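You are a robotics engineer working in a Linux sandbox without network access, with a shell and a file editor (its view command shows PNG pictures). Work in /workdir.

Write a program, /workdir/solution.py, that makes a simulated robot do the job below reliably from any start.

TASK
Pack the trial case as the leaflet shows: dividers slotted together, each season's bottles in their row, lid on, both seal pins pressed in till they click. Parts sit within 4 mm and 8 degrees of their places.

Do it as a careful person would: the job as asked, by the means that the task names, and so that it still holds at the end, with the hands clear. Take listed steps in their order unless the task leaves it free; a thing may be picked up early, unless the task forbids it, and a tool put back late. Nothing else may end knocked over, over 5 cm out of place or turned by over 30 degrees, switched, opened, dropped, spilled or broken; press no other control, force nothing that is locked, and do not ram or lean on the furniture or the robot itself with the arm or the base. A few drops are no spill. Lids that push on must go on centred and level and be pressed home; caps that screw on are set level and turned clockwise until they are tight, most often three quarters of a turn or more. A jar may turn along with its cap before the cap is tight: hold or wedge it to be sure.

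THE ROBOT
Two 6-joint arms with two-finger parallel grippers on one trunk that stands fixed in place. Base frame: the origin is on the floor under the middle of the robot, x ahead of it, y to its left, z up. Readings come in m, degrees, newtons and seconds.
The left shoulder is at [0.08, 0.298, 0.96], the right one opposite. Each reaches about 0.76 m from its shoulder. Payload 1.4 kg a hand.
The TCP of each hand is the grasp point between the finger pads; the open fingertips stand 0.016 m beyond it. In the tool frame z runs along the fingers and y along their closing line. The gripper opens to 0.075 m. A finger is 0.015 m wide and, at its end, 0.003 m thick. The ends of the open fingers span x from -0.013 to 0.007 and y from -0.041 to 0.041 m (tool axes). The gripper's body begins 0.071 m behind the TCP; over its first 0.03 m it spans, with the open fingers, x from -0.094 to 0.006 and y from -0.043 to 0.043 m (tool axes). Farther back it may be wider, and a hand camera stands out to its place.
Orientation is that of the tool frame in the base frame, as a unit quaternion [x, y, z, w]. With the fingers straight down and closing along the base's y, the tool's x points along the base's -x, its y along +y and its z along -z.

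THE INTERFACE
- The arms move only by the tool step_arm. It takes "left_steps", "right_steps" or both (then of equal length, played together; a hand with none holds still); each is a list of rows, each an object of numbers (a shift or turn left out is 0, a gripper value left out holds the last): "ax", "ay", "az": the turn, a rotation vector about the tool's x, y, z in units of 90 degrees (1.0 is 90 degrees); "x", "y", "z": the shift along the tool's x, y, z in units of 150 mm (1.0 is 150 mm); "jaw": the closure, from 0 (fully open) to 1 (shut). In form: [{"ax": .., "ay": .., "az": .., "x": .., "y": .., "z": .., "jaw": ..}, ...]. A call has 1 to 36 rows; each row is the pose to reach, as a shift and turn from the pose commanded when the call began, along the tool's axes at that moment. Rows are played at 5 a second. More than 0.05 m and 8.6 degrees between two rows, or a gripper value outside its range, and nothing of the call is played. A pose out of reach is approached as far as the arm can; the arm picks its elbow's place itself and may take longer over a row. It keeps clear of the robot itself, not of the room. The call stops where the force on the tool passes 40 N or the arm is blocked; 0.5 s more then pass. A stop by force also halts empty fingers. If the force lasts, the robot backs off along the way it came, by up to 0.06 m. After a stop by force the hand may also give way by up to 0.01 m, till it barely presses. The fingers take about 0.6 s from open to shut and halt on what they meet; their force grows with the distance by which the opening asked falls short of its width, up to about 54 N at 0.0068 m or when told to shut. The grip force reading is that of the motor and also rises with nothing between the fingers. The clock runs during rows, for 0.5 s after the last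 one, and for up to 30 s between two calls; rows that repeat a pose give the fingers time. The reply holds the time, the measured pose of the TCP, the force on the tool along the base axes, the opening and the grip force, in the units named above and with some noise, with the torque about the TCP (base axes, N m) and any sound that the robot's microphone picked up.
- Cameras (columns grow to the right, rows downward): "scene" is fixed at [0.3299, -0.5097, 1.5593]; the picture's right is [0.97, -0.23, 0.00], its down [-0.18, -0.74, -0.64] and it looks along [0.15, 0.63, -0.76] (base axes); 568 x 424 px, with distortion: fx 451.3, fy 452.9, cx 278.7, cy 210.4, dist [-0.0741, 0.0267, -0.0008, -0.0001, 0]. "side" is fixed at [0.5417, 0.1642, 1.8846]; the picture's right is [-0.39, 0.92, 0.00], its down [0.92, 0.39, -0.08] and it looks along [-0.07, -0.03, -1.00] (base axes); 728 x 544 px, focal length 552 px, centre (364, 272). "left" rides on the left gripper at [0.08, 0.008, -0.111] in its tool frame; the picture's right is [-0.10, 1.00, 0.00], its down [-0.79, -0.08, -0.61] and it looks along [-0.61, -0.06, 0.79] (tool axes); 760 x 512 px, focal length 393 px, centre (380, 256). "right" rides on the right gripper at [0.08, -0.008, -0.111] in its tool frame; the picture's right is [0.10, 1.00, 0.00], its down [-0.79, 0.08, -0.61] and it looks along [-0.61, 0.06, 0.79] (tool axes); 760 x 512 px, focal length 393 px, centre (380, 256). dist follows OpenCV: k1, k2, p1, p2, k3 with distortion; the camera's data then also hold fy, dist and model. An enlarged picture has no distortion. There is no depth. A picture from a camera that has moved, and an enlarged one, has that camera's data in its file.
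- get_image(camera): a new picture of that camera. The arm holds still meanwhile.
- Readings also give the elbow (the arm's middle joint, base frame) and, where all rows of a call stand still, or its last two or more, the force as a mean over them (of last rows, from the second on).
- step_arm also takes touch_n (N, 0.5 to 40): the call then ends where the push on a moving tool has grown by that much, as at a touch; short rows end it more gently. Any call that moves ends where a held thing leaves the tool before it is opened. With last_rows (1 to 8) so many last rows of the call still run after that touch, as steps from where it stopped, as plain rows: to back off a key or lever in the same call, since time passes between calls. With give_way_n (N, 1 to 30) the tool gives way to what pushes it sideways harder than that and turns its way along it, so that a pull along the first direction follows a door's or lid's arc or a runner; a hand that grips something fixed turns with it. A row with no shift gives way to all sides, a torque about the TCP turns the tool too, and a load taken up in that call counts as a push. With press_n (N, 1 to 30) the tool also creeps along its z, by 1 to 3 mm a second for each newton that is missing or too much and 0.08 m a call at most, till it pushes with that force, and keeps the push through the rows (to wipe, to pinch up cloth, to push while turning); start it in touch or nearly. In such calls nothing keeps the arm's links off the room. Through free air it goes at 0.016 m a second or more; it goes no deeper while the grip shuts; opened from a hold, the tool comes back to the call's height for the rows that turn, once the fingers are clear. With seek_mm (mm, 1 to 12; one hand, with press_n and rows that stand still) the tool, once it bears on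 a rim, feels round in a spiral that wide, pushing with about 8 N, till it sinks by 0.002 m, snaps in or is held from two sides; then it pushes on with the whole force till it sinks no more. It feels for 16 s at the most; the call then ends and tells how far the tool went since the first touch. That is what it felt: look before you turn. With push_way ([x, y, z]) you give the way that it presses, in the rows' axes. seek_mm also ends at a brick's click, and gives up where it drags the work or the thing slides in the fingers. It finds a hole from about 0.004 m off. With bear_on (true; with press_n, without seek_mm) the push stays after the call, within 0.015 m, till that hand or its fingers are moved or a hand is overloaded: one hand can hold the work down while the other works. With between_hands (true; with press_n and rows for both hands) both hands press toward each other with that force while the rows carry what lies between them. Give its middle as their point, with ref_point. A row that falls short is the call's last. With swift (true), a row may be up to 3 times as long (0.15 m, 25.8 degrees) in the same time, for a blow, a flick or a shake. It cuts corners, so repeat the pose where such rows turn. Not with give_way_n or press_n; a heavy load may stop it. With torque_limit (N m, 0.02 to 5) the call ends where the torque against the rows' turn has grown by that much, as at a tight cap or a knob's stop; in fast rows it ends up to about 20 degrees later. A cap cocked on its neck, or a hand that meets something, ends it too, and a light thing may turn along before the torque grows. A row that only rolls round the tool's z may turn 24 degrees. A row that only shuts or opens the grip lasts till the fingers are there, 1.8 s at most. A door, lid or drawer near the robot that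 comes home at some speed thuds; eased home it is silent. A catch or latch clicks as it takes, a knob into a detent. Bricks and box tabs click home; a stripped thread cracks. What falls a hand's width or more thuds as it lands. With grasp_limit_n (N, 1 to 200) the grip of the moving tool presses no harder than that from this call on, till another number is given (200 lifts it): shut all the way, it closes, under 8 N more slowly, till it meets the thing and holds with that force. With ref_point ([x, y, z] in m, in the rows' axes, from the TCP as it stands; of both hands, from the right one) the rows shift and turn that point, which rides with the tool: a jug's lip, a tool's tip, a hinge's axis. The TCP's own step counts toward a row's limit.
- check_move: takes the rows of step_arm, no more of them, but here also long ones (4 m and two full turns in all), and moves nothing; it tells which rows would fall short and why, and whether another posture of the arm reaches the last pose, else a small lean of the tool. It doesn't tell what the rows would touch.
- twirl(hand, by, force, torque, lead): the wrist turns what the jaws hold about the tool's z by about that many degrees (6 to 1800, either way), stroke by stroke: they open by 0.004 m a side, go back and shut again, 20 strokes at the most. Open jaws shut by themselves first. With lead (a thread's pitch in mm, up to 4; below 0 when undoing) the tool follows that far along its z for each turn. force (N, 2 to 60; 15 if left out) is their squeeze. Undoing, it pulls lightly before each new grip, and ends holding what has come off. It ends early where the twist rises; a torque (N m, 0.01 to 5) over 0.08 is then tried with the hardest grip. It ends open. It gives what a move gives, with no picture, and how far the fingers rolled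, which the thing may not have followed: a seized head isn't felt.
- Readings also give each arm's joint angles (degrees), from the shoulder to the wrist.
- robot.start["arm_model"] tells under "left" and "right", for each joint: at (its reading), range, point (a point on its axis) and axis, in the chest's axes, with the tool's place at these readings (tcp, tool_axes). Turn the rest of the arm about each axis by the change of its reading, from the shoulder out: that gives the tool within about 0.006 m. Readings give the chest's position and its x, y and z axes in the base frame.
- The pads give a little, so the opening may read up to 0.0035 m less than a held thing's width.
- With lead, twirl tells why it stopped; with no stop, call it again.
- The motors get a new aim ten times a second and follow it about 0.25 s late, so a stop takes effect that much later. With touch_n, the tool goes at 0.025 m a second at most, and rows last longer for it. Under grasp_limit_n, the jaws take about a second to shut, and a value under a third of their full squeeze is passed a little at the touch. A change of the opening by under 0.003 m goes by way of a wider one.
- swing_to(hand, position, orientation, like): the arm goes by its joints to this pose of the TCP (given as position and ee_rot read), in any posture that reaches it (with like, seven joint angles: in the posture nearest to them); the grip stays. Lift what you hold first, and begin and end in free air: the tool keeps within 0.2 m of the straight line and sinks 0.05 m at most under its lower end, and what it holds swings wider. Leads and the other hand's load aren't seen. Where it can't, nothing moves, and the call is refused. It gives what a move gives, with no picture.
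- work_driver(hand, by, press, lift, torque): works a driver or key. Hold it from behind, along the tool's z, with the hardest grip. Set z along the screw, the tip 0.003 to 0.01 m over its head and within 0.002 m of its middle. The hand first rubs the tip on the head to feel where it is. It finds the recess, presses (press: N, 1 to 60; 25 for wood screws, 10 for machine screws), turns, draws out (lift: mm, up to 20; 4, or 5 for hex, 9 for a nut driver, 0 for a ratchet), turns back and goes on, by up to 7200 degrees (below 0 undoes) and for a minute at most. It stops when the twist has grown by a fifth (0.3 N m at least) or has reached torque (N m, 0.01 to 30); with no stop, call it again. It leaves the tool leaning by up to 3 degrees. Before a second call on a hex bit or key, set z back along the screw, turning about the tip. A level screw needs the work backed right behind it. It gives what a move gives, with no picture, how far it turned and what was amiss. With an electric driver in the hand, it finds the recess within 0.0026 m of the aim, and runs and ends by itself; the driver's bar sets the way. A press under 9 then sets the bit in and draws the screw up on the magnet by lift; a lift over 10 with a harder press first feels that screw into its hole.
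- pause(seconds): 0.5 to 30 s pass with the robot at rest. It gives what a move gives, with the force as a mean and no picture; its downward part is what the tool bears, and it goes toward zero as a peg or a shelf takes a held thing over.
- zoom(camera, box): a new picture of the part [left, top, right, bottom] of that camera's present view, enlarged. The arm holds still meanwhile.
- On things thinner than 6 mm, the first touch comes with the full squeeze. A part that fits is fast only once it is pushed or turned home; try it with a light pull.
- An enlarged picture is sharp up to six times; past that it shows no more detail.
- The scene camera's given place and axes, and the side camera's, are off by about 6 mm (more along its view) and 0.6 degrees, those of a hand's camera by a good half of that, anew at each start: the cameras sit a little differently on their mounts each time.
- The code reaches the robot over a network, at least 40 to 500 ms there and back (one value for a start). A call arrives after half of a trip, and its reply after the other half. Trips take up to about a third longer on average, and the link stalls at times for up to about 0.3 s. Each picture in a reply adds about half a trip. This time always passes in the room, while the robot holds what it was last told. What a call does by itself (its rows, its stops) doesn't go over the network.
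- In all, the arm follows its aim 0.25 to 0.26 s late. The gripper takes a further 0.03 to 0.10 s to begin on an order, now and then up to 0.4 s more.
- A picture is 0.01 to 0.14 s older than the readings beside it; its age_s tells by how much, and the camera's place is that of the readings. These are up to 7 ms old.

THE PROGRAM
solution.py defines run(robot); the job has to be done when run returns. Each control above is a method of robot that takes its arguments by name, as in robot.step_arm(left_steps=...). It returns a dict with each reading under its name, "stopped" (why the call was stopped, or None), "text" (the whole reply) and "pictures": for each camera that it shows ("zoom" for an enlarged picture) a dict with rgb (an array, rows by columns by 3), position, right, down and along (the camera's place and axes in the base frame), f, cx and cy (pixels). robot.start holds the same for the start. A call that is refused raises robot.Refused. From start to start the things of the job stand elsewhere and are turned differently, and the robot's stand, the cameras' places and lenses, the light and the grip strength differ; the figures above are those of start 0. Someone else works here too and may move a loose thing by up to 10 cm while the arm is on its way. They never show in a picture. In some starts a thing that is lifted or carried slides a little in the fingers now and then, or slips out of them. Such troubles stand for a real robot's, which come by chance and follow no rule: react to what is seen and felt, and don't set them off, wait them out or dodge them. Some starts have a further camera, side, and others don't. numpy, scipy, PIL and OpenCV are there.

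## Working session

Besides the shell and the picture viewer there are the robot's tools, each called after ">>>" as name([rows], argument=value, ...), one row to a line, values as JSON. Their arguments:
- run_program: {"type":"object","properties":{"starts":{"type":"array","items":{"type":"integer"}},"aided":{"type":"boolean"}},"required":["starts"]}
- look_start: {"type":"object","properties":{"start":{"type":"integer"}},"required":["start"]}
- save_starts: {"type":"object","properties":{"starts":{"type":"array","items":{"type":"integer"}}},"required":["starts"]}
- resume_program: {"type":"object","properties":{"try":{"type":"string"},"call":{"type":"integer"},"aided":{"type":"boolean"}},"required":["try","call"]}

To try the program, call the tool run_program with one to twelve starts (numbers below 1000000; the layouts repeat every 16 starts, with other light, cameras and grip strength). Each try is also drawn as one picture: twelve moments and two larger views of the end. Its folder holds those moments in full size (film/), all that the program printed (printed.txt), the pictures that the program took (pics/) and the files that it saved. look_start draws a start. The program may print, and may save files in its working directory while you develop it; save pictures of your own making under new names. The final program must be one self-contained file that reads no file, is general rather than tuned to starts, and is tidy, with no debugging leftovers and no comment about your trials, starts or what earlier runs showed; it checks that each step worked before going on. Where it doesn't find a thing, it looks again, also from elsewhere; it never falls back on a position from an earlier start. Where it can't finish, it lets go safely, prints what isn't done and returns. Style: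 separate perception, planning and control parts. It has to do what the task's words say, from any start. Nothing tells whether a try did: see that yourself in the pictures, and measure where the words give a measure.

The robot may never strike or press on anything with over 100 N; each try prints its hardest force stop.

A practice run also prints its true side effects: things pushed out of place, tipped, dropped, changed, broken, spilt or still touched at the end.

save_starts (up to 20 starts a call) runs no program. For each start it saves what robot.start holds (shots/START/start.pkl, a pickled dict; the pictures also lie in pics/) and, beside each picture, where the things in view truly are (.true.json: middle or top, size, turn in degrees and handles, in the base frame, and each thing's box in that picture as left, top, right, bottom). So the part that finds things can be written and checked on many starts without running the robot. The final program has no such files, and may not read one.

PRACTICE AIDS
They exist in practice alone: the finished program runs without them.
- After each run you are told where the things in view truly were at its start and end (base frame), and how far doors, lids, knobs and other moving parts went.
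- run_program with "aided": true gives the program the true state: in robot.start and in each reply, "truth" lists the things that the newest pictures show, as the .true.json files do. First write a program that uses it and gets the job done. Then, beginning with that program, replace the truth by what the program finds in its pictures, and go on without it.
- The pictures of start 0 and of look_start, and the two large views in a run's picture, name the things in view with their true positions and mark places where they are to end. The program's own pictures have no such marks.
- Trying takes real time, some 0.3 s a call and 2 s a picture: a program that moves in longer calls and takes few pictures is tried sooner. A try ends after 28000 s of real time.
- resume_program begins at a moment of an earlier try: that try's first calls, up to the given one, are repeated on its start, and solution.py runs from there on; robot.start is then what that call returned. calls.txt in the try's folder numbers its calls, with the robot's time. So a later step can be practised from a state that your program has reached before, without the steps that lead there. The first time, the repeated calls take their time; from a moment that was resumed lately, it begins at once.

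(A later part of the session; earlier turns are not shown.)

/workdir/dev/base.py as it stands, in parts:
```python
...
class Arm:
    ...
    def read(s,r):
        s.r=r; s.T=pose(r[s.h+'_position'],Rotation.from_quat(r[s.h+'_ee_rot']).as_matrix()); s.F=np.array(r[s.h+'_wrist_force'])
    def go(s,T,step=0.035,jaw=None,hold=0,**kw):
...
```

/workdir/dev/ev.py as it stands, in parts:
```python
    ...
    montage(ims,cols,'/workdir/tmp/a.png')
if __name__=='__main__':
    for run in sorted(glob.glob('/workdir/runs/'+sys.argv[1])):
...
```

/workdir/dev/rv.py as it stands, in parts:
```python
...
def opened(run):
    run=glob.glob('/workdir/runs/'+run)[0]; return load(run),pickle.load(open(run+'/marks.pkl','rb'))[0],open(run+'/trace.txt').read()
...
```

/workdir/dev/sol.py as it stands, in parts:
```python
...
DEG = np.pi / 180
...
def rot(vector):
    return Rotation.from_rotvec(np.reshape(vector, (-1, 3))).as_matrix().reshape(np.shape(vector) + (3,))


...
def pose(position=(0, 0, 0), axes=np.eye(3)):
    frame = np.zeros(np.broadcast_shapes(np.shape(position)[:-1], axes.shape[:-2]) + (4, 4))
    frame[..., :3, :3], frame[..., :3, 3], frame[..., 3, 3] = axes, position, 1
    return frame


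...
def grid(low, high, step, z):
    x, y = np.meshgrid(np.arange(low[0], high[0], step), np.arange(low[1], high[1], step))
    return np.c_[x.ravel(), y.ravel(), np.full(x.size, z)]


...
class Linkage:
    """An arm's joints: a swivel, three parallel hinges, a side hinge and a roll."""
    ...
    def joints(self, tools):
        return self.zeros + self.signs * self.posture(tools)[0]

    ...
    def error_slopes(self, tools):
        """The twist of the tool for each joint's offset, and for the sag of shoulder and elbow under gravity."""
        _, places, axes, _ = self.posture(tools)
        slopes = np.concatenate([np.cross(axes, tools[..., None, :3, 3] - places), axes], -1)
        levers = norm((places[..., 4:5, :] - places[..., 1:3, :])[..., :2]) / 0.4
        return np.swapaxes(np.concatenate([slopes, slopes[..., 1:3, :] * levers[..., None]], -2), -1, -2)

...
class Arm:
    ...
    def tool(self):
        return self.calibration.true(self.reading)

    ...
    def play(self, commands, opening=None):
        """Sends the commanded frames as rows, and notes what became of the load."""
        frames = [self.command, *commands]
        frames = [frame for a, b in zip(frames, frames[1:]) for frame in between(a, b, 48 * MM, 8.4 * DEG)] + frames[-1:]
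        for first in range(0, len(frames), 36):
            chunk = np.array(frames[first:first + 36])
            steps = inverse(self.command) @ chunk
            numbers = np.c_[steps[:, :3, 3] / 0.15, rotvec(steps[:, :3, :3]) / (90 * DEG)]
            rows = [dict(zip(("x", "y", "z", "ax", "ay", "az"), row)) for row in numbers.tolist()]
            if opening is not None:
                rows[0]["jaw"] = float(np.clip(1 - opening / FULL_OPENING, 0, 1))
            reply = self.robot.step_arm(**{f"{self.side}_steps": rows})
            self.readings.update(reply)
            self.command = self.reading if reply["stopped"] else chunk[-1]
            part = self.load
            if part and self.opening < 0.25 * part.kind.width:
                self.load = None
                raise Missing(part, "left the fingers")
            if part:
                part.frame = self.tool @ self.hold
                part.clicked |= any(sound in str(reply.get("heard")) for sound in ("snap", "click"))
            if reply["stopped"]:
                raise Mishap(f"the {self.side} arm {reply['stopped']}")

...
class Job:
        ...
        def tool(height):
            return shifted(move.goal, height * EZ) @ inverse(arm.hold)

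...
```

View /workdir/tmp/a.png

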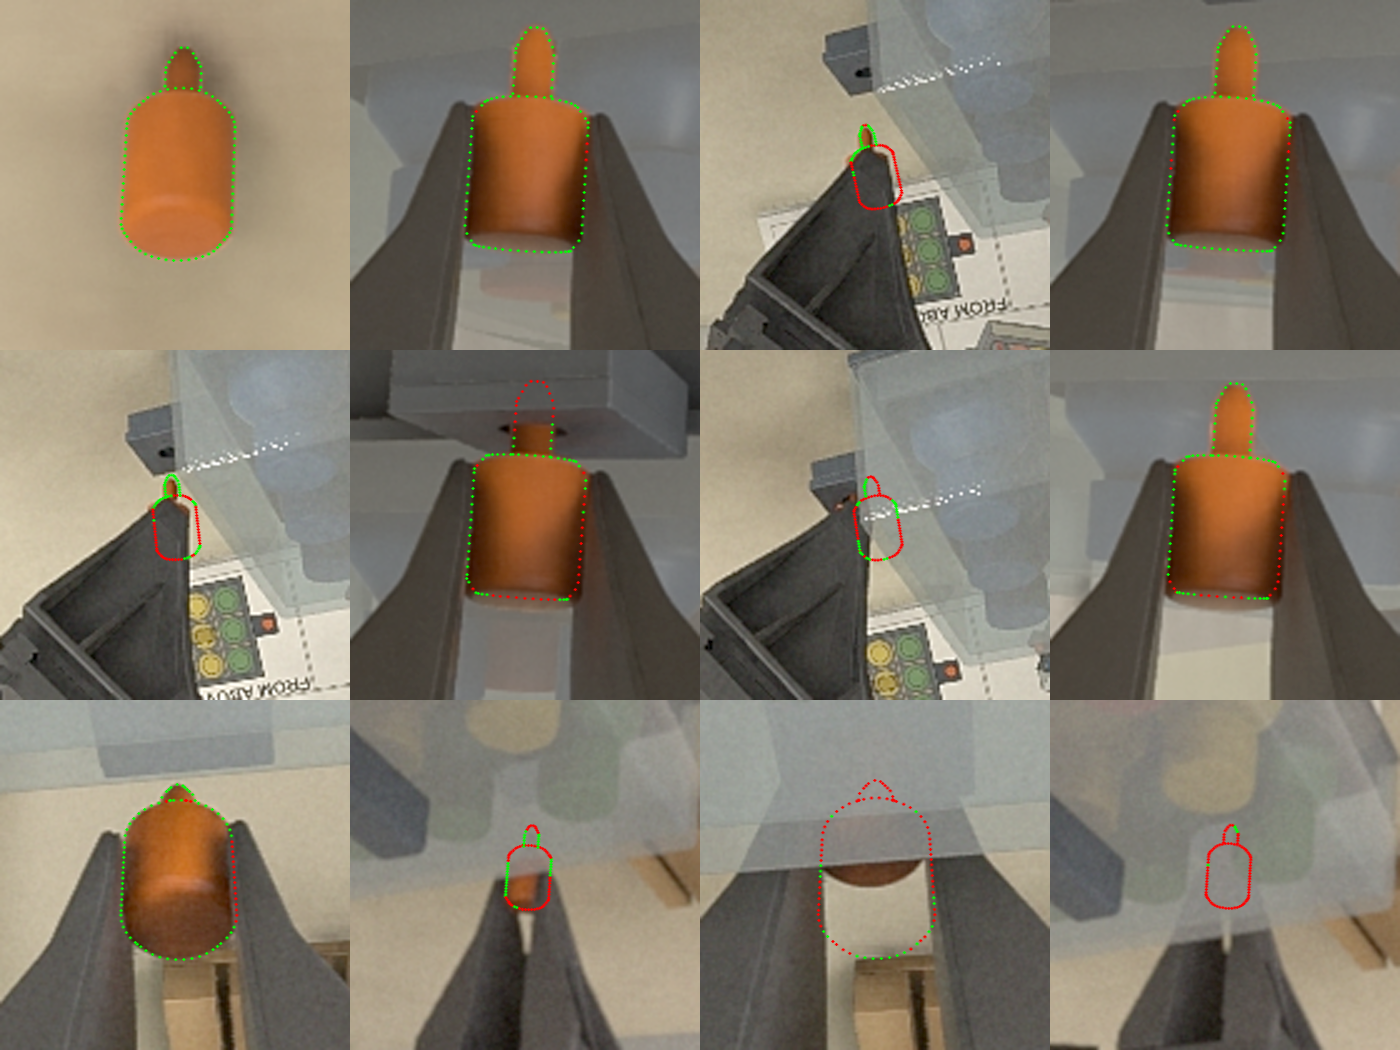

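```bash
cd /workdir/dev && export OMP_NUM_THREADS=1 && cat > fr.py <<'E'
from rv import *
import sys
def steps(run,h):
    log=opened(run)[0]; L=Linkage(log[0][2],h); cmd=tool(log[0][2],h); q0=L.joints(cmd); out=[]
    for i,(n,k,d) in enumerate(log):
        if n!='step_arm' or h+'_steps' not in k: continue
        r=k[h+'_steps'][-1]; c0=L.joints(cmd); cmd=cmd@pose(np.array([r['x'],r['y'],r['z']])*.15,rot(np.array([r['ax'],r['ay'],r['az']])*90*DEG)); T=tool(d,h)
        if d['stopped']: break
        q=L.joints(T); w=d[h+'_width']; W=1.2*(abs(w-.0248)<.0005 and d[h+'_finger_force']>30)
        out.append(dict(i=i,n=len(k[h+'_steps']),q=q,dq=q-q0,c=L.joints(cmd),dc=L.joints(cmd)-c0,W=W,Jz=L.error_slopes(T)[2,:6],F=d[h+'_wrist_force'],z=T[2,3],held=d[h+'_finger_force']>30)); q0=q
    return out
if __name__=='__main__':
    import matplotlib; matplotlib.use('Agg'); import matplotlib.pyplot as plt
    fig,ax=plt.subplots(4,6,figsize=(15,9))
    for r,(run,h) in enumerate((('014_start5','right'),('014_start3','left'),('014_start10','left'),('013_start8','left'))):
        S=[s for s in steps(run,h) if s['F'][2]<1.5 and s['n']<8]; A={k:np.array([s[k] for s in S]) for k in S[0]}
        for j in range(6): ax[r,j].scatter(np.arcsinh(A['dq'][:,j]/DEG*5),(A['c']-A['q'])[:,j]/DEG,c=A['W'],s=5,cmap='bwr'); ax[r,j].grid(); ax[r,j].set_ylim(-2,2)
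    plt.tight_layout(); plt.savefig('/workdir/tmp/a.png')
E
python3 fr.py
```

```text
Traceback (most recent call last):
  File "/workdir/dev/fr.py", line 13, in <module>
    import matplotlib; matplotlib.use('Agg'); import matplotlib.pyplot as plt
    ^^^^^^^^^^^^^^^^^
ModuleNotFoundError: No module named 'matplotlib'
```

```bash
cd /workdir && wc -l src/*.py dev/*.py && ls runs | tail -30
```

```text
   155 src/a_geometry.py
    93 src/b_shapes.py
   262 src/c_models.py
   184 src/d_edges.py
   179 src/e_finding.py
   153 src/f_kinematics.py
   286 src/g_planning.py
   177 src/h_control.py
   323 src/j_job.py
    42 dev/ba.py
    51 dev/base.py
     3 dev/e4.py
     7 dev/e5.py
    25 dev/e6.py
     5 dev/ed.py
    30 dev/ev.py
    29 dev/fake.py
    18 dev/fr.py
     9 dev/mkdata.py
    12 dev/mv.py
    80 dev/rec.py
    31 dev/replay.py
     5 dev/resume.py
    19 dev/rv.py
  1828 dev/sol.py
     5 dev/t1.py
     7 dev/t2.py
    18 dev/t3.py
    18 dev/t4.py
     6 dev/t5.py
    21 dev/t6.py
     3 dev/t7.py
    47 dev/util.py
  4131 total
008_start9
009_start18
009_start19
009_start20
009_start22
009_start23
009_start24
009_start26
009_start27
009_start28
009_start30
009_start31
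009_start5
010_start0
010_start12
010_start4
011_start4
012_start4
013_start0
013_start1
013_start2
013_start4
013_start6
013_start8
014_start10
014_start14
014_start15
014_start3
014_start5
014_start9
```

```bash
cd /workdir && cat src/a_geometry.py src/b_shapes.py src/c_models.py
```

```text
"""Packs the trial case: dividers, bottles by season, lid and seal pins.

The arms' readings are too coarse for this job, so every fine move is steered by the hands' cameras:
edge models of the fingers, the case and the parts are fitted to their pictures.

Parts of the file: geometry, models, perception, planning, control, the job.
"""
import collections
import itertools
from dataclasses import dataclass, field

import cv2
import numpy as np
from scipy.spatial import Delaunay
from scipy.spatial.transform import Rotation

# ======================================================================================
# Geometry
# ======================================================================================

MM = 0.001
DEG = np.pi / 180
EX, EY, EZ = np.eye(3)
inverse = np.linalg.inv


def rot(vector):
    return Rotation.from_rotvec(np.reshape(vector, (-1, 3))).as_matrix().reshape(np.shape(vector) + (3,))


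def rotvec(matrix):
    return Rotation.from_matrix(matrix).as_rotvec()


def norm(v):
    return np.linalg.norm(v, axis=-1)


def unit(v):
    return v / np.maximum(norm(v), 1e-12)[..., None]


def wrap(angle, period=2 * np.pi):
    return (angle + period / 2) % period - period / 2


def pose(position=(0, 0, 0), axes=np.eye(3)):
    frame = np.zeros(np.broadcast_shapes(np.shape(position)[:-1], axes.shape[:-2]) + (4, 4))
    frame[..., :3, :3], frame[..., :3, 3], frame[..., 3, 3] = axes, position, 1
    return frame


def carry(frame, points):
    """The points as placed by a frame, or by each of a stack of frames."""
    origin = frame[:3, 3] if frame.ndim == 2 else frame[..., None, :3, 3]
    return np.asarray(points, float) @ np.swapaxes(frame[..., :3, :3], -1, -2) + origin


def shifted(frame, shift):
    return pose(frame[..., :3, 3] + shift, frame[..., :3, :3])


def nudged(frame, twist):
    """The frame shifted by twist[:3] and turned about its origin by twist[3:], in its parent's axes."""
    return pose(frame[..., :3, 3] + twist[..., :3], rot(twist[..., 3:]) @ frame[..., :3, :3])


def swung(frame, pivot, twist):
    """The frame as it goes along with a pivot frame that is nudged in its own axes."""
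    return pivot @ nudged(np.eye(4), twist) @ inverse(pivot) @ frame


def twist_to(frame, goal):
    """The twist that nudges the frame onto the goal."""
    return np.r_[goal[:3, 3] - frame[:3, 3], rotvec(goal[:3, :3] @ frame[:3, :3].T)]


def between(frame, goal, step, turn=7 * DEG):
    """Frames from one to the other (which is the last), no more than a step and a turn apart."""
    twist = twist_to(frame, goal)
    count = int(max(norm(twist[:3]) / step, norm(twist[3:]) / turn)) + 1
    return list(nudged(frame, np.arange(1, count + 1)[:, None] / count * twist))


def lean_of(frame):
    return np.arccos(np.clip(frame[..., 2, 2], -1, 1))


def spread(shift, turn):
    """Standard deviations of a twist as a matrix, from millimetres and degrees (one or three of each)."""
    return np.diag(np.r_[np.broadcast_to(shift, 3) * MM, np.broadcast_to(turn, 3) * DEG])


def twist_map(origin, frame):
    """The matrix that gives a twist about a point as a twist about the frame, in the frame's axes."""
    back = frame[:3, :3].T
    return np.block([[back, back @ np.cross(frame[:3, 3] - origin, np.eye(3))], [np.zeros((3, 3)), back]])


def corners(low, high):
    return np.array(list(itertools.product(*zip(low, high))), float)


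def circle(count):
    angle = np.arange(count) * 2 * np.pi / count
    return np.c_[np.cos(angle), np.sin(angle), np.zeros(count)]


def spins(degrees):
    """Frames turned about the z axis."""
    return pose(axes=rot(np.multiply.outer(np.asarray(degrees) * DEG, EZ)))


def grid(low, high, step, z):
    x, y = np.meshgrid(np.arange(low[0], high[0], step), np.arange(low[1], high[1], step))
    return np.c_[x.ravel(), y.ravel(), np.full(x.size, z)]


@dataclass
class Block:
    """A box about its own frame. Its upright edges are rounded by the radius, up to a cylinder."""
    frame: np.ndarray
    half: np.ndarray
    radius: float = 0.0

    def moved(self, frame):
        return Block(frame @ self.frame, self.half, self.radius)

    def distance(self, points):
        beyond = np.abs(carry(inverse(self.frame), points)) - self.half

        def outside(a, b):
            return np.hypot(np.maximum(a, 0), np.maximum(b, 0)) + np.minimum(np.maximum(a, b), 0)

        return outside(outside(beyond[..., 0] + self.radius, beyond[..., 1] + self.radius) - self.radius, beyond[..., 2])

    def screens(self, eye, points, margin=0.0):
        """Which of the points it hides from the eye."""
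        back = inverse(self.frame)
        points = carry(back, points)
        sight = carry(back, eye) - points
        faces = np.array([-1, 1])[:, None, None] * (self.half + margin)
        reach = (faces - points) / np.where(np.abs(sight) < 1e-9, 1e-9, sight)
        enter, leave = reach.min(0).max(-1), reach.max(0).min(-1)
        return (enter < leave) & (leave > 0) & (enter < 1)


def box(corner_a, corner_b):
    """A block between two corners given in millimetres."""
    return Block(pose(np.add(corner_a, corner_b) / 2 * MM), np.abs(np.subtract(corner_a, corner_b)) / 2 * MM)


def cylinder(radius, low, high):
    """An upright round block, from millimetres."""
    return Block(pose((low + high) / 2 * MM * EZ), np.array([radius, radius, (high - low) / 2]) * MM, radius * MM)
# ======================================================================================
# Models: outlines
# ======================================================================================


class Shape:
    """Points along a body's edges, each with the normals of its two faces. It is built in millimetres."""

    def __init__(self, step=4):
        self.step = step
        self.rows = np.zeros((0, 13))
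        self.solids = []

    def add(self, points, tangents, face_a, face_b, radius=0):
        columns = np.broadcast_arrays(points * MM, tangents, face_a, face_b)
        self.rows = np.vstack([self.rows, np.c_[np.hstack(columns), np.full(len(points), radius * MM)]])

    def line(self, start, end, face_a, face_b, radius=0):
        span = np.subtract(end, start)
        length = norm(span) - 2 * radius
        count = max(1, round(length / self.step))
        along = radius + (np.arange(count) + 0.5) / count * length
        self.add(start + along[:, None] * unit(span), unit(span), face_a, face_b, radius)

    def box(self, corner_a, corner_b, radius=0):
        ends = np.sort([corner_a, corner_b], axis=0)
        for (i, j, k), a, b in itertools.product(((0, 1, 2), (1, 2, 0), (2, 0, 1)), (0, 1), (0, 1)):
            tips = np.zeros((2, 3))
            tips[:, i], tips[:, j], tips[:, k] = ends[:, i], ends[a, j], ends[b, k]
            self.line(*tips, (2 * a - 1) * np.eye(3)[j], (2 * b - 1) * np.eye(3)[k], radius)
        self.fill(*ends, inset=0.6 * radius + 0.1)

    def fill(self, corner_a, corner_b, inset=0.1):
        """Adds a box that hides edges."""
        low, high = np.sort([corner_a, corner_b], axis=0)
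        self.solids.append(box(low + inset, high - inset))

    def hole(self, middle, radius):
        out = circle(int(4.4 * radius))
        self.add(middle + radius * out, np.cross(EZ, out), EZ, EZ)

    def outline(self, eye):
        """The edge points that show from the eye, and their tangents. A rounded edge shows only as a contour."""
        points, tangents, face_a, face_b, radius = np.split(self.rows, [3, 6, 9, 12], axis=1)
        sight = eye - points
        sees_a, sees_b = np.sum(face_a * sight, 1) > 0, np.sum(face_b * sight, 1) > 0
        keep = np.where(radius[:, 0] > 0, sees_a != sees_b, sees_a | sees_b)
        across = unit(np.cross(tangents, sight))
        sign = np.where(np.sum(across * (face_a + face_b), 1, keepdims=True) < 0, -1, 1)
        points = points + radius * (sign * across - face_a - face_b)
        for solid in self.solids:
            keep &= ~solid.screens(eye, points)
        return points[keep], (sign * tangents)[keep]


class Round:
    """A body turned about its z axis; the profile lists (radius, height) in millimetres from the foot up."""

    def __init__(self, profile, step=2.5):
        self.profile = np.array(profile) * MM
        self.step = step * MM

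    def outline(self, eye):
        """The contour as seen from the eye, with tangents."""
        ends = np.vstack([self.profile[0] * [0, 1], self.profile, self.profile[-1] * [0, 1]])
        faces = unit(np.diff(ends, axis=0)[:, ::-1] * [1, -1])
        toward, away = unit(eye * [1, 1, 0]), max(norm(eye[:2]), 1e-6)
        points, outward, tangents = [], [], []
        for i, (radius, height) in enumerate(self.profile):
            out = circle(max(8, int(2 * np.pi * radius / self.step)))
            ring = radius * out + height * EZ
            below, above = (face[0] * out + face[1] * EZ for face in faces[i:i + 2])
            keep = np.sum(below * (eye - ring), 1) * np.sum(above * (eye - ring), 1) < 0
            points.append(ring[keep])
            outward.append((below + above)[keep])
            tangents.append(np.cross(EZ, out)[keep])
        for low, high, face in zip(self.profile, self.profile[1:], faces[1:]):
            cosine = (low[0] - face[1] * (eye[2] - low[1]) / max(face[0], 1e-6)) / away
            count = int(norm(high - low) / self.step + 0.4)
            for sign in (-1, 1) if abs(cosine) < 1 and count else ():
                plane = np.array([cosine * toward + sign * np.sqrt(1 - cosine ** 2) * np.cross(EZ, toward), EZ])
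                points.append((low + (np.arange(count)[:, None] + 0.5) / count * (high - low)) @ plane)
                outward.append(np.tile(face @ plane, (count, 1)))
                tangents.append(np.tile(unit(high - low) @ plane, (count, 1)))
        points, outward, tangents = np.vstack(points), np.vstack(outward), np.vstack(tangents)
        sight = eye - points
        tangents = tangents * np.where(np.sum(np.cross(tangents, sight) * outward, 1, keepdims=True) < 0, -1, 1)
        heights = np.linspace(self.profile[0, 1], self.profile[-1, 1], 50)
        share = (heights - points[:, 2:]) / np.where(np.abs(sight[:, 2:]) < 1e-6, 1e-6, sight[:, 2:])
        distance = norm(points[:, None, :2] + share[..., None] * sight[:, None, :2])
        radii = np.interp(heights, self.profile[:, 1], self.profile[:, 0])
        free = ~np.any((share > 0) & (distance < radii - 0.2 * MM), axis=1)
        return points[free], tangents[free]
# ======================================================================================
# Models: the hand
# ======================================================================================

FULL_OPENING = 75 * MM
FINGERS_DOWN = np.diag([-1.0, 1.0, -1.0])
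FINGERTIP = np.array([6, 0, 15]) * MM
CAMERA = np.array([80, 0, -111]) * MM
GAZE = np.array([-np.sin(23 * DEG), 0, np.cos(23 * DEG)])  # the camera's clearest line of sight past the fingers


def hand_axes(yaw=0.0, tilt=0.0):
    """Tool axes with the fingers down, then swung ahead by tilt and headed along yaw (degrees)."""
    return rot(yaw * DEG * EZ) @ rot(-tilt * DEG * EY) @ FINGERS_DOWN


def mirrored(points, side):
    """Points of the left gripper as they are on this side: the right gripper is its mirror image."""
    return np.array(points, float) * [1, 1 if side == "left" else -1, 1]


def finger_shape(side, opening):
    """The gripper's contour as its own camera sees it, in the tool frame."""
    w = opening / 2 / MM
    lines = [((6.6, -w - 24.9, -57), (6.6, -w - 24.9, -62)), ((6.6, w + 24.9, -57), (6.6, w + 24.9, -68))]
    for s in (-1, 1):
        lines += [((6, s * (w + 3.43), 12), (6, s * (w + 6.79), -7)),
                  ((6, s * (w + 8.35), -14), (6.6, s * (w + 19.43), -42)),
                  ((6, s * (w + 0.8), 14.3), (6, s * (w + 2), 14.3))]
        if s < 0 or w > 12:
            lines.append(((-12.65, s * (w - 0.08), 6), (-45, s * (w + 1.98), -30)))
    if w > 30:
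        lines += [((6.6, w - 29, -65), (6.6, w - 12, -65)), ((-0.7, -19, -71.6), (-0.7, 0, -71.6)),
                  ((2, -w - 24.9, -63.4), (-28, -w - 24.9, -63.4)), ((2, w + 24.9, -70.7), (-26, w + 24.9, -70.7))]
    if w < 4:
        lines.append(((-0.7, 30, -71.6), (-0.7, 38, -71.6)))
    shape = Shape(1.8)
    for line in lines:
        shape.line(*mirrored(line, side), EX, EX)
    return shape


def gripper_bodies(side, opening):
    """Corners of convex pieces that cover the gripper in its camera's picture, in the tool frame."""
    w = opening / 2 / MM
    tip = [(6, 0, 15), (6, 3, 15), (-6, 0, 15), (-6, 3, 15)]
    knee = [(6, 0, -12), (6, 8, -12), (-29, 0, -12), (-29, 8, -12)]
    root = [(x, y, z) for x in (6.6, -68) for y in (0, 25) for z in (-54, -71)]
    bodies = [(np.array(piece) + [0, w, 0]) * [1, s, 1] for s in (-1, 1) for piece in (tip + knee, knee + root)]
    bodies += [corners((-10, w - 35, -72), (6.6, w + 25, -65)), corners((-94, -42, -101), (0, 42, -71))]
    return [mirrored(body, side) * MM for body in bodies]


def hand_balls(side, opening):
    """Middles and radii of balls that cover the fingers, the gripper and its camera, in the tool frame."""
    w = opening / 2 / MM
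    sections = [(15, -6, 3), (9, -11, 4), (3, -15, 5), (-4, -22, 6.5), (-12, -29, 8), (-21, -37, 11),
                (-30, -45, 15), (-42, -56, 20), (-54, -76, 25), (-64, -94, 25)]
    balls = [(x, s * (w + y), z, 0) for z, back, thickness in sections for s in (-1, 1)
             for x, y in ((6, 0), (6, thickness), (back / 2, thickness), (back, thickness), (back, 0))]
    balls += [(x, y, -86, 17) for x in (-8, -44, -80) for y in (-30, 0, 30)]
    balls += [(-44, 0, z, 32) for z in (-115, -145, -175)]
    balls += [(x, 8, -127, 8) for x in range(0, 71, 14)] + [(87, 8, -124, 22)]
    return mirrored(np.array(balls)[:, :3], side) * MM, np.array(balls)[:, 3] * MM


# ======================================================================================
# Models: the case and its parts. Origins lie in the middle of the underside, long sides along y.
# ======================================================================================

BENCH = 0.74
BENCH_AREA = (0.18, -0.65), (0.86, 0.80)
CHEST = box((-75, -443, 800), (166, 443, 865))
PITCH = 46
SEASONS = "green", "yellow", "red", "blue"


@dataclass(eq=False)
class Kind:
    """A sort of thing: its outline, its bulk, and how it is handled."""
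    name: str
    shape: object
    blocks: list
    width: float = 0.0  # between the pads
    slack: float = 0.0  # how much wider the fingers open around it
    grips: np.ndarray = None  # tool frames in its own frame
    rise: float = 0.0  # height over its place in the case at which it is free to move sideways
    mouth: float = 0.0  # height over that place at which the case begins to guide it
    force: float = 4.0  # the push beyond which it counts as caught on its way in
    weight: float = 0.0
    symmetries: np.ndarray = field(default_factory=lambda: spins([0, 180]))
    swivels: tuple = (0,)  # degrees by which the closing fingers may turn it on the bench
    scatter: tuple = (6, 6, 3)  # millimetres by which it may stand off the place where it was found
    probes: np.ndarray = None  # points that show its colour

    @property
    def bulk(self):
        """Points on its blocks."""
        lattice = np.array(list(itertools.product((-1, 0, 1), (-1, -0.5, 0, 0.5, 1), (-1, 1))))
        return np.vstack([carry(block.frame, lattice * (block.half - 0.2 * block.radius * (EX + EY)))
                          for block in self.blocks])


@dataclass(eq=False)
class Part:
    kind: Kind
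    frame: np.ndarray
    colour: str = None
    packed: bool = False
    clicked: bool = False

    @property
    def blocks(self):
        return [block.moved(self.frame) for block in self.kind.blocks]

    @property
    def middle(self):
        return self.blocks[0].frame[:3, 3]

    def rests_at(self, goal, tolerance=5 * MM):
        miss = self.middle - Part(self.kind, goal).middle
        return norm(miss * [1, 1, 1.2]) < tolerance and self.frame[:3, 2] @ goal[:3, 2] > np.cos(8 * DEG)


def grips(points, tilts, depths=(7,)):
    """Tool frames that close along x and bring the pads, at a depth beyond the TCP, to one of the points."""
    return np.array([pose(np.array(point) * MM, hand_axes(90, tilt)) @ pose(np.array([2, 0, -depth]) * MM)
                     for point in points for tilt in tilts for depth in depths])


def rings(*circles):
    return np.vstack([radius * circle(6) + height * EZ for radius, height in circles]) * MM


def case_kind():
    shape, blocks = Shape(), []
    for s in (-1, 1):
        for out, along, inner, outer, half in ((s * EX, EY, 67.5, 71.5, 89), (s * EY, EX, 90.5, 94.6, 66)):
            for edge, face, radius in ((inner, -out, 0.65), (outer, out, 1.9)):
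                shape.line(edge * out - half * along + 65.5 * EZ, edge * out + half * along + 65.5 * EZ, EZ, face, radius)
            shape.fill(inner * out - (half + 5) * along, outer * out + (half + 5) * along + 65.1 * EZ, 0.8)
            blocks.append(box(inner * out - (half + 8) * along, (outer + 3) * out + (half + 8) * along + 65.5 * EZ))
        ear = (-15.9, s * 94.6, 46.1), (15.9, s * 134.85, 53.5)
        blocks.append(box(*ear))
        for piece in (ear, ((s * 71.5, -99.1, 49.4), (s * 75.85, 99.1, 54)), ((-71.5, s * 94.6, 49.4), (71.5, s * 99.1, 54))):
            shape.box(*piece)
        shape.hole((0, s * 122.05, 53.5), 3.37)
        for t in (-1, 1):
            shape.line((s * 71.5, t * 94.6, 13), (s * 71.5, t * 94.6, 47), s * EX, t * EY, 5)
            for gap, face in ((1.9 * t, -t), (5.05 * t, t)):
                for x in (-PITCH / 2, PITCH / 2):
                    shape.line((x + gap, s * 86.5, 13), (x + gap, s * 86.5, 55), -s * EY, face * EX)
                for y in (-PITCH, 0, PITCH):
                    shape.line((s * 63.5, y + gap, 13), (s * 63.5, y + gap, 55), -s * EX, face * EY)
    shape.line((-71.5, -60, 9.7), (-71.5, 60, 9.7), -EX, -EX)
    return Kind("case", shape, blocks + [box((-85, -108, 0), (85, 108, 10))])


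def divider_kind(name, half, slots, slot_span, grip_places):
    shape = Shape(3)
    teeth = np.reshape([-half] + [slot + s * 1.9 for slot in slots for s in (-1, 1)] + [half], (-1, 2))
    toothed, plain = (56, 0) if slot_span[1] == 56 else (0, 56)
    for s in (-1, 1):
        x = 1.5 * s
        shape.line((x, 3 - half, plain), (x, half - 3, plain), s * EX, np.sign(plain - 28) * EZ)
        for a, b in teeth:
            shape.line((x, a + 3, toothed), (x, b - 3, toothed), s * EX, np.sign(toothed - 28) * EZ)
            for y, face in ((a, -EY), (b, EY)):
                low, high = (0, 56) if abs(y) == half else slot_span
                shape.line((x, y, low + 4), (x, y, high - 4), s * EX, face)
    for a, b in teeth:
        shape.fill((-1.5, a, 0), (1.5, b, 56))
    return Kind(name, shape, [box((-1.5, -half, 0), (1.5, half, 56))], 3 * MM, 14 * MM,
                grips([(0, y, 46) for y in grip_places], range(-10, 61, 5)), 70 * MM, 61 * MM, force=8,
                scatter=(4, 1.5, 1.5))


def rack_kind():
    """The rack, outlined with the dividers that it holds."""
    shape = Shape(6)
    for x, kind in RACK_SLOTS:
        half = kind.blocks[0].half[1] / MM
        shape.box((x - 1.5, -half, 6), (x + 1.5, half, 62))
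    shape.fill((-88, -45, 0), (88, 45, 22))
    return Kind("rack", shape, [box((-92, -45, 0), (92, 45, 22))])


def holder_kind():
    """The wooden block with two holes for the pins."""
    shape = Shape(3)
    body = (-18, -50, 0), (18, 50, 18)
    shape.box(*body)
    for y in (-28, 28):
        shape.hole((0, y, 18), 3.4)
    return Kind("pin holder", shape, [box(*body)])


def lid_kind():
    shape = Shape()
    pieces = [((-75.4, -98.75, 0), (75.4, 98.75, 55.5), 1), ((-9.1, -40.1, 55.5), (9.1, 40.1, 75.7), 3.6)]
    for s in (-1, 1):
        pieces.append(((-16, s * 98.75, 0), (16, s * 135.2, 3.6), 0))
        shape.hole((0, s * 122.2, 3.6), 4.6)
    for piece in pieces:
        shape.box(*piece)
    return Kind("lid", shape, [box(*piece[:2]) for piece in pieces], 18 * MM, 57 * MM,
                grips([(0, y, 70) for y in (0, -12, -24)], range(0, 71, 5)), 58 * MM, 12 * MM,
                weight=1.9, swivels=(0, -15, 15, -30, 30, -45, 45))


def closed_case_kind():
    """The case with its lid on, drawn finely about the holes for the pins."""
    shape = Shape(6)
    shape.box((-75.5, -98.8, 49.4), (75.5, 98.8, 109), 1)
    shape.box((-9.1, -40.1, 109), (9.1, 40.1, 129.3), 3.6)
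    shape.step = 1.5
    for s in (-1, 1):
        shape.box((-16, s * 98.8, 46.1), (16, s * 135, 57.3))
        shape.hole((0, s * 122.1, 57.3), 4.6)
    return Kind("case", shape, [])


def leaflet_kind():
    """The leaflet's board, which leans back from its lower edge."""
    shape = Shape(8)
    outline = [(0, -205, 5), (0, 205, 5), (145, 205, 278), (145, -205, 278)]
    for start, end in zip(outline, outline[1:] + outline[:1]):
        shape.line(start, end, EZ, -EX)
    board = Block(pose(np.array([72, 0, 141]) * MM, rot(28 * DEG * EY)), np.array([10, 215, 165]) * MM)
    return Kind("leaflet", shape, [board])


CASE = case_kind()
LONG = divider_kind("long divider", 90, (-PITCH, 0, PITCH), (28, 56), (-25, 21))
SHORT = divider_kind("short divider", 67, (-PITCH / 2, PITCH / 2), (0, 28), (-5, 0, 4))
RACK_SLOTS = (-72, SHORT), (-36, SHORT), (0, SHORT), (36, LONG), (72, LONG)
RACK = rack_kind()
HOLDER = holder_kind()
LID = lid_kind()
CLOSED_CASE = closed_case_kind()
LEAFLET = leaflet_kind()
BOTTLE = Kind("bottle", Round([(15.5, 0), (18, 1.3), (20, 4.2), (20, 66.3), (17.7, 70.2), (10.2, 78.7), (10.2, 81.8),
                               (13, 82), (13, 96.5), (11.5, 98)]),
              [cylinder(20, 0, 73), cylinder(13, 73, 98)], 26 * MM, 13 * MM,
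              grips([(0, 0, 91)], [-90, *range(-60, 71, 5), 90]), 105 * MM, 56 * MM, force=5, weight=1.2,
              symmetries=spins(range(0, 360, 15)), probes=rings((9, 97), (10, 85), (16, 68)))
PIN = Kind("pin", Round([(1.3, 0), (2.8, 3), (2.8, 11.5), (6.9, 11.51), (8.4, 13.5), (8.4, 30), (7, 32)], step=1.2),
           [cylinder(8.4, 11.5, 32), cylinder(2.8, 0, 11.5)], 17 * MM, 6 * MM,
           grips([(0, 0, 24)], range(-180, 180, 5), (7, 11)), 22 * MM, 12 * MM, force=3,
           symmetries=spins(range(0, 360, 15)), probes=rings((4.5, 28), (4.5, 17)))

STANDS = {PIN: (HOLDER, [(0, -28, 6.5), (0, 28, 6.5)]),
          **{kind: (RACK, [(x, 0, 6) for x, _ in RACK_SLOTS]) for kind in (LONG, SHORT)}}
FLOOR = 4.2
LID_PLACE = pose(53.8 * MM * EZ)
PACKING_ORDER = (
    [(LONG, None, pose(np.array([x, 0, FLOOR]) * MM)) for x in (PITCH / 2, -PITCH / 2)]
    + [(SHORT, None, pose(np.array([0, y, FLOOR]) * MM) @ spins(90)) for y in (-PITCH, 0, PITCH)]
    + [(BOTTLE, colour, pose(np.array([x, (1.5 - row) * PITCH, FLOOR]) * MM))
       for row, colour in enumerate(SEASONS) for x in (PITCH, 0, -PITCH)]
    + [(LID, None, LID_PLACE)]
    + [(PIN, "orange", pose(np.array([0, y, 45.9]) * MM)) for y in (122.05, -122.05)])
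```

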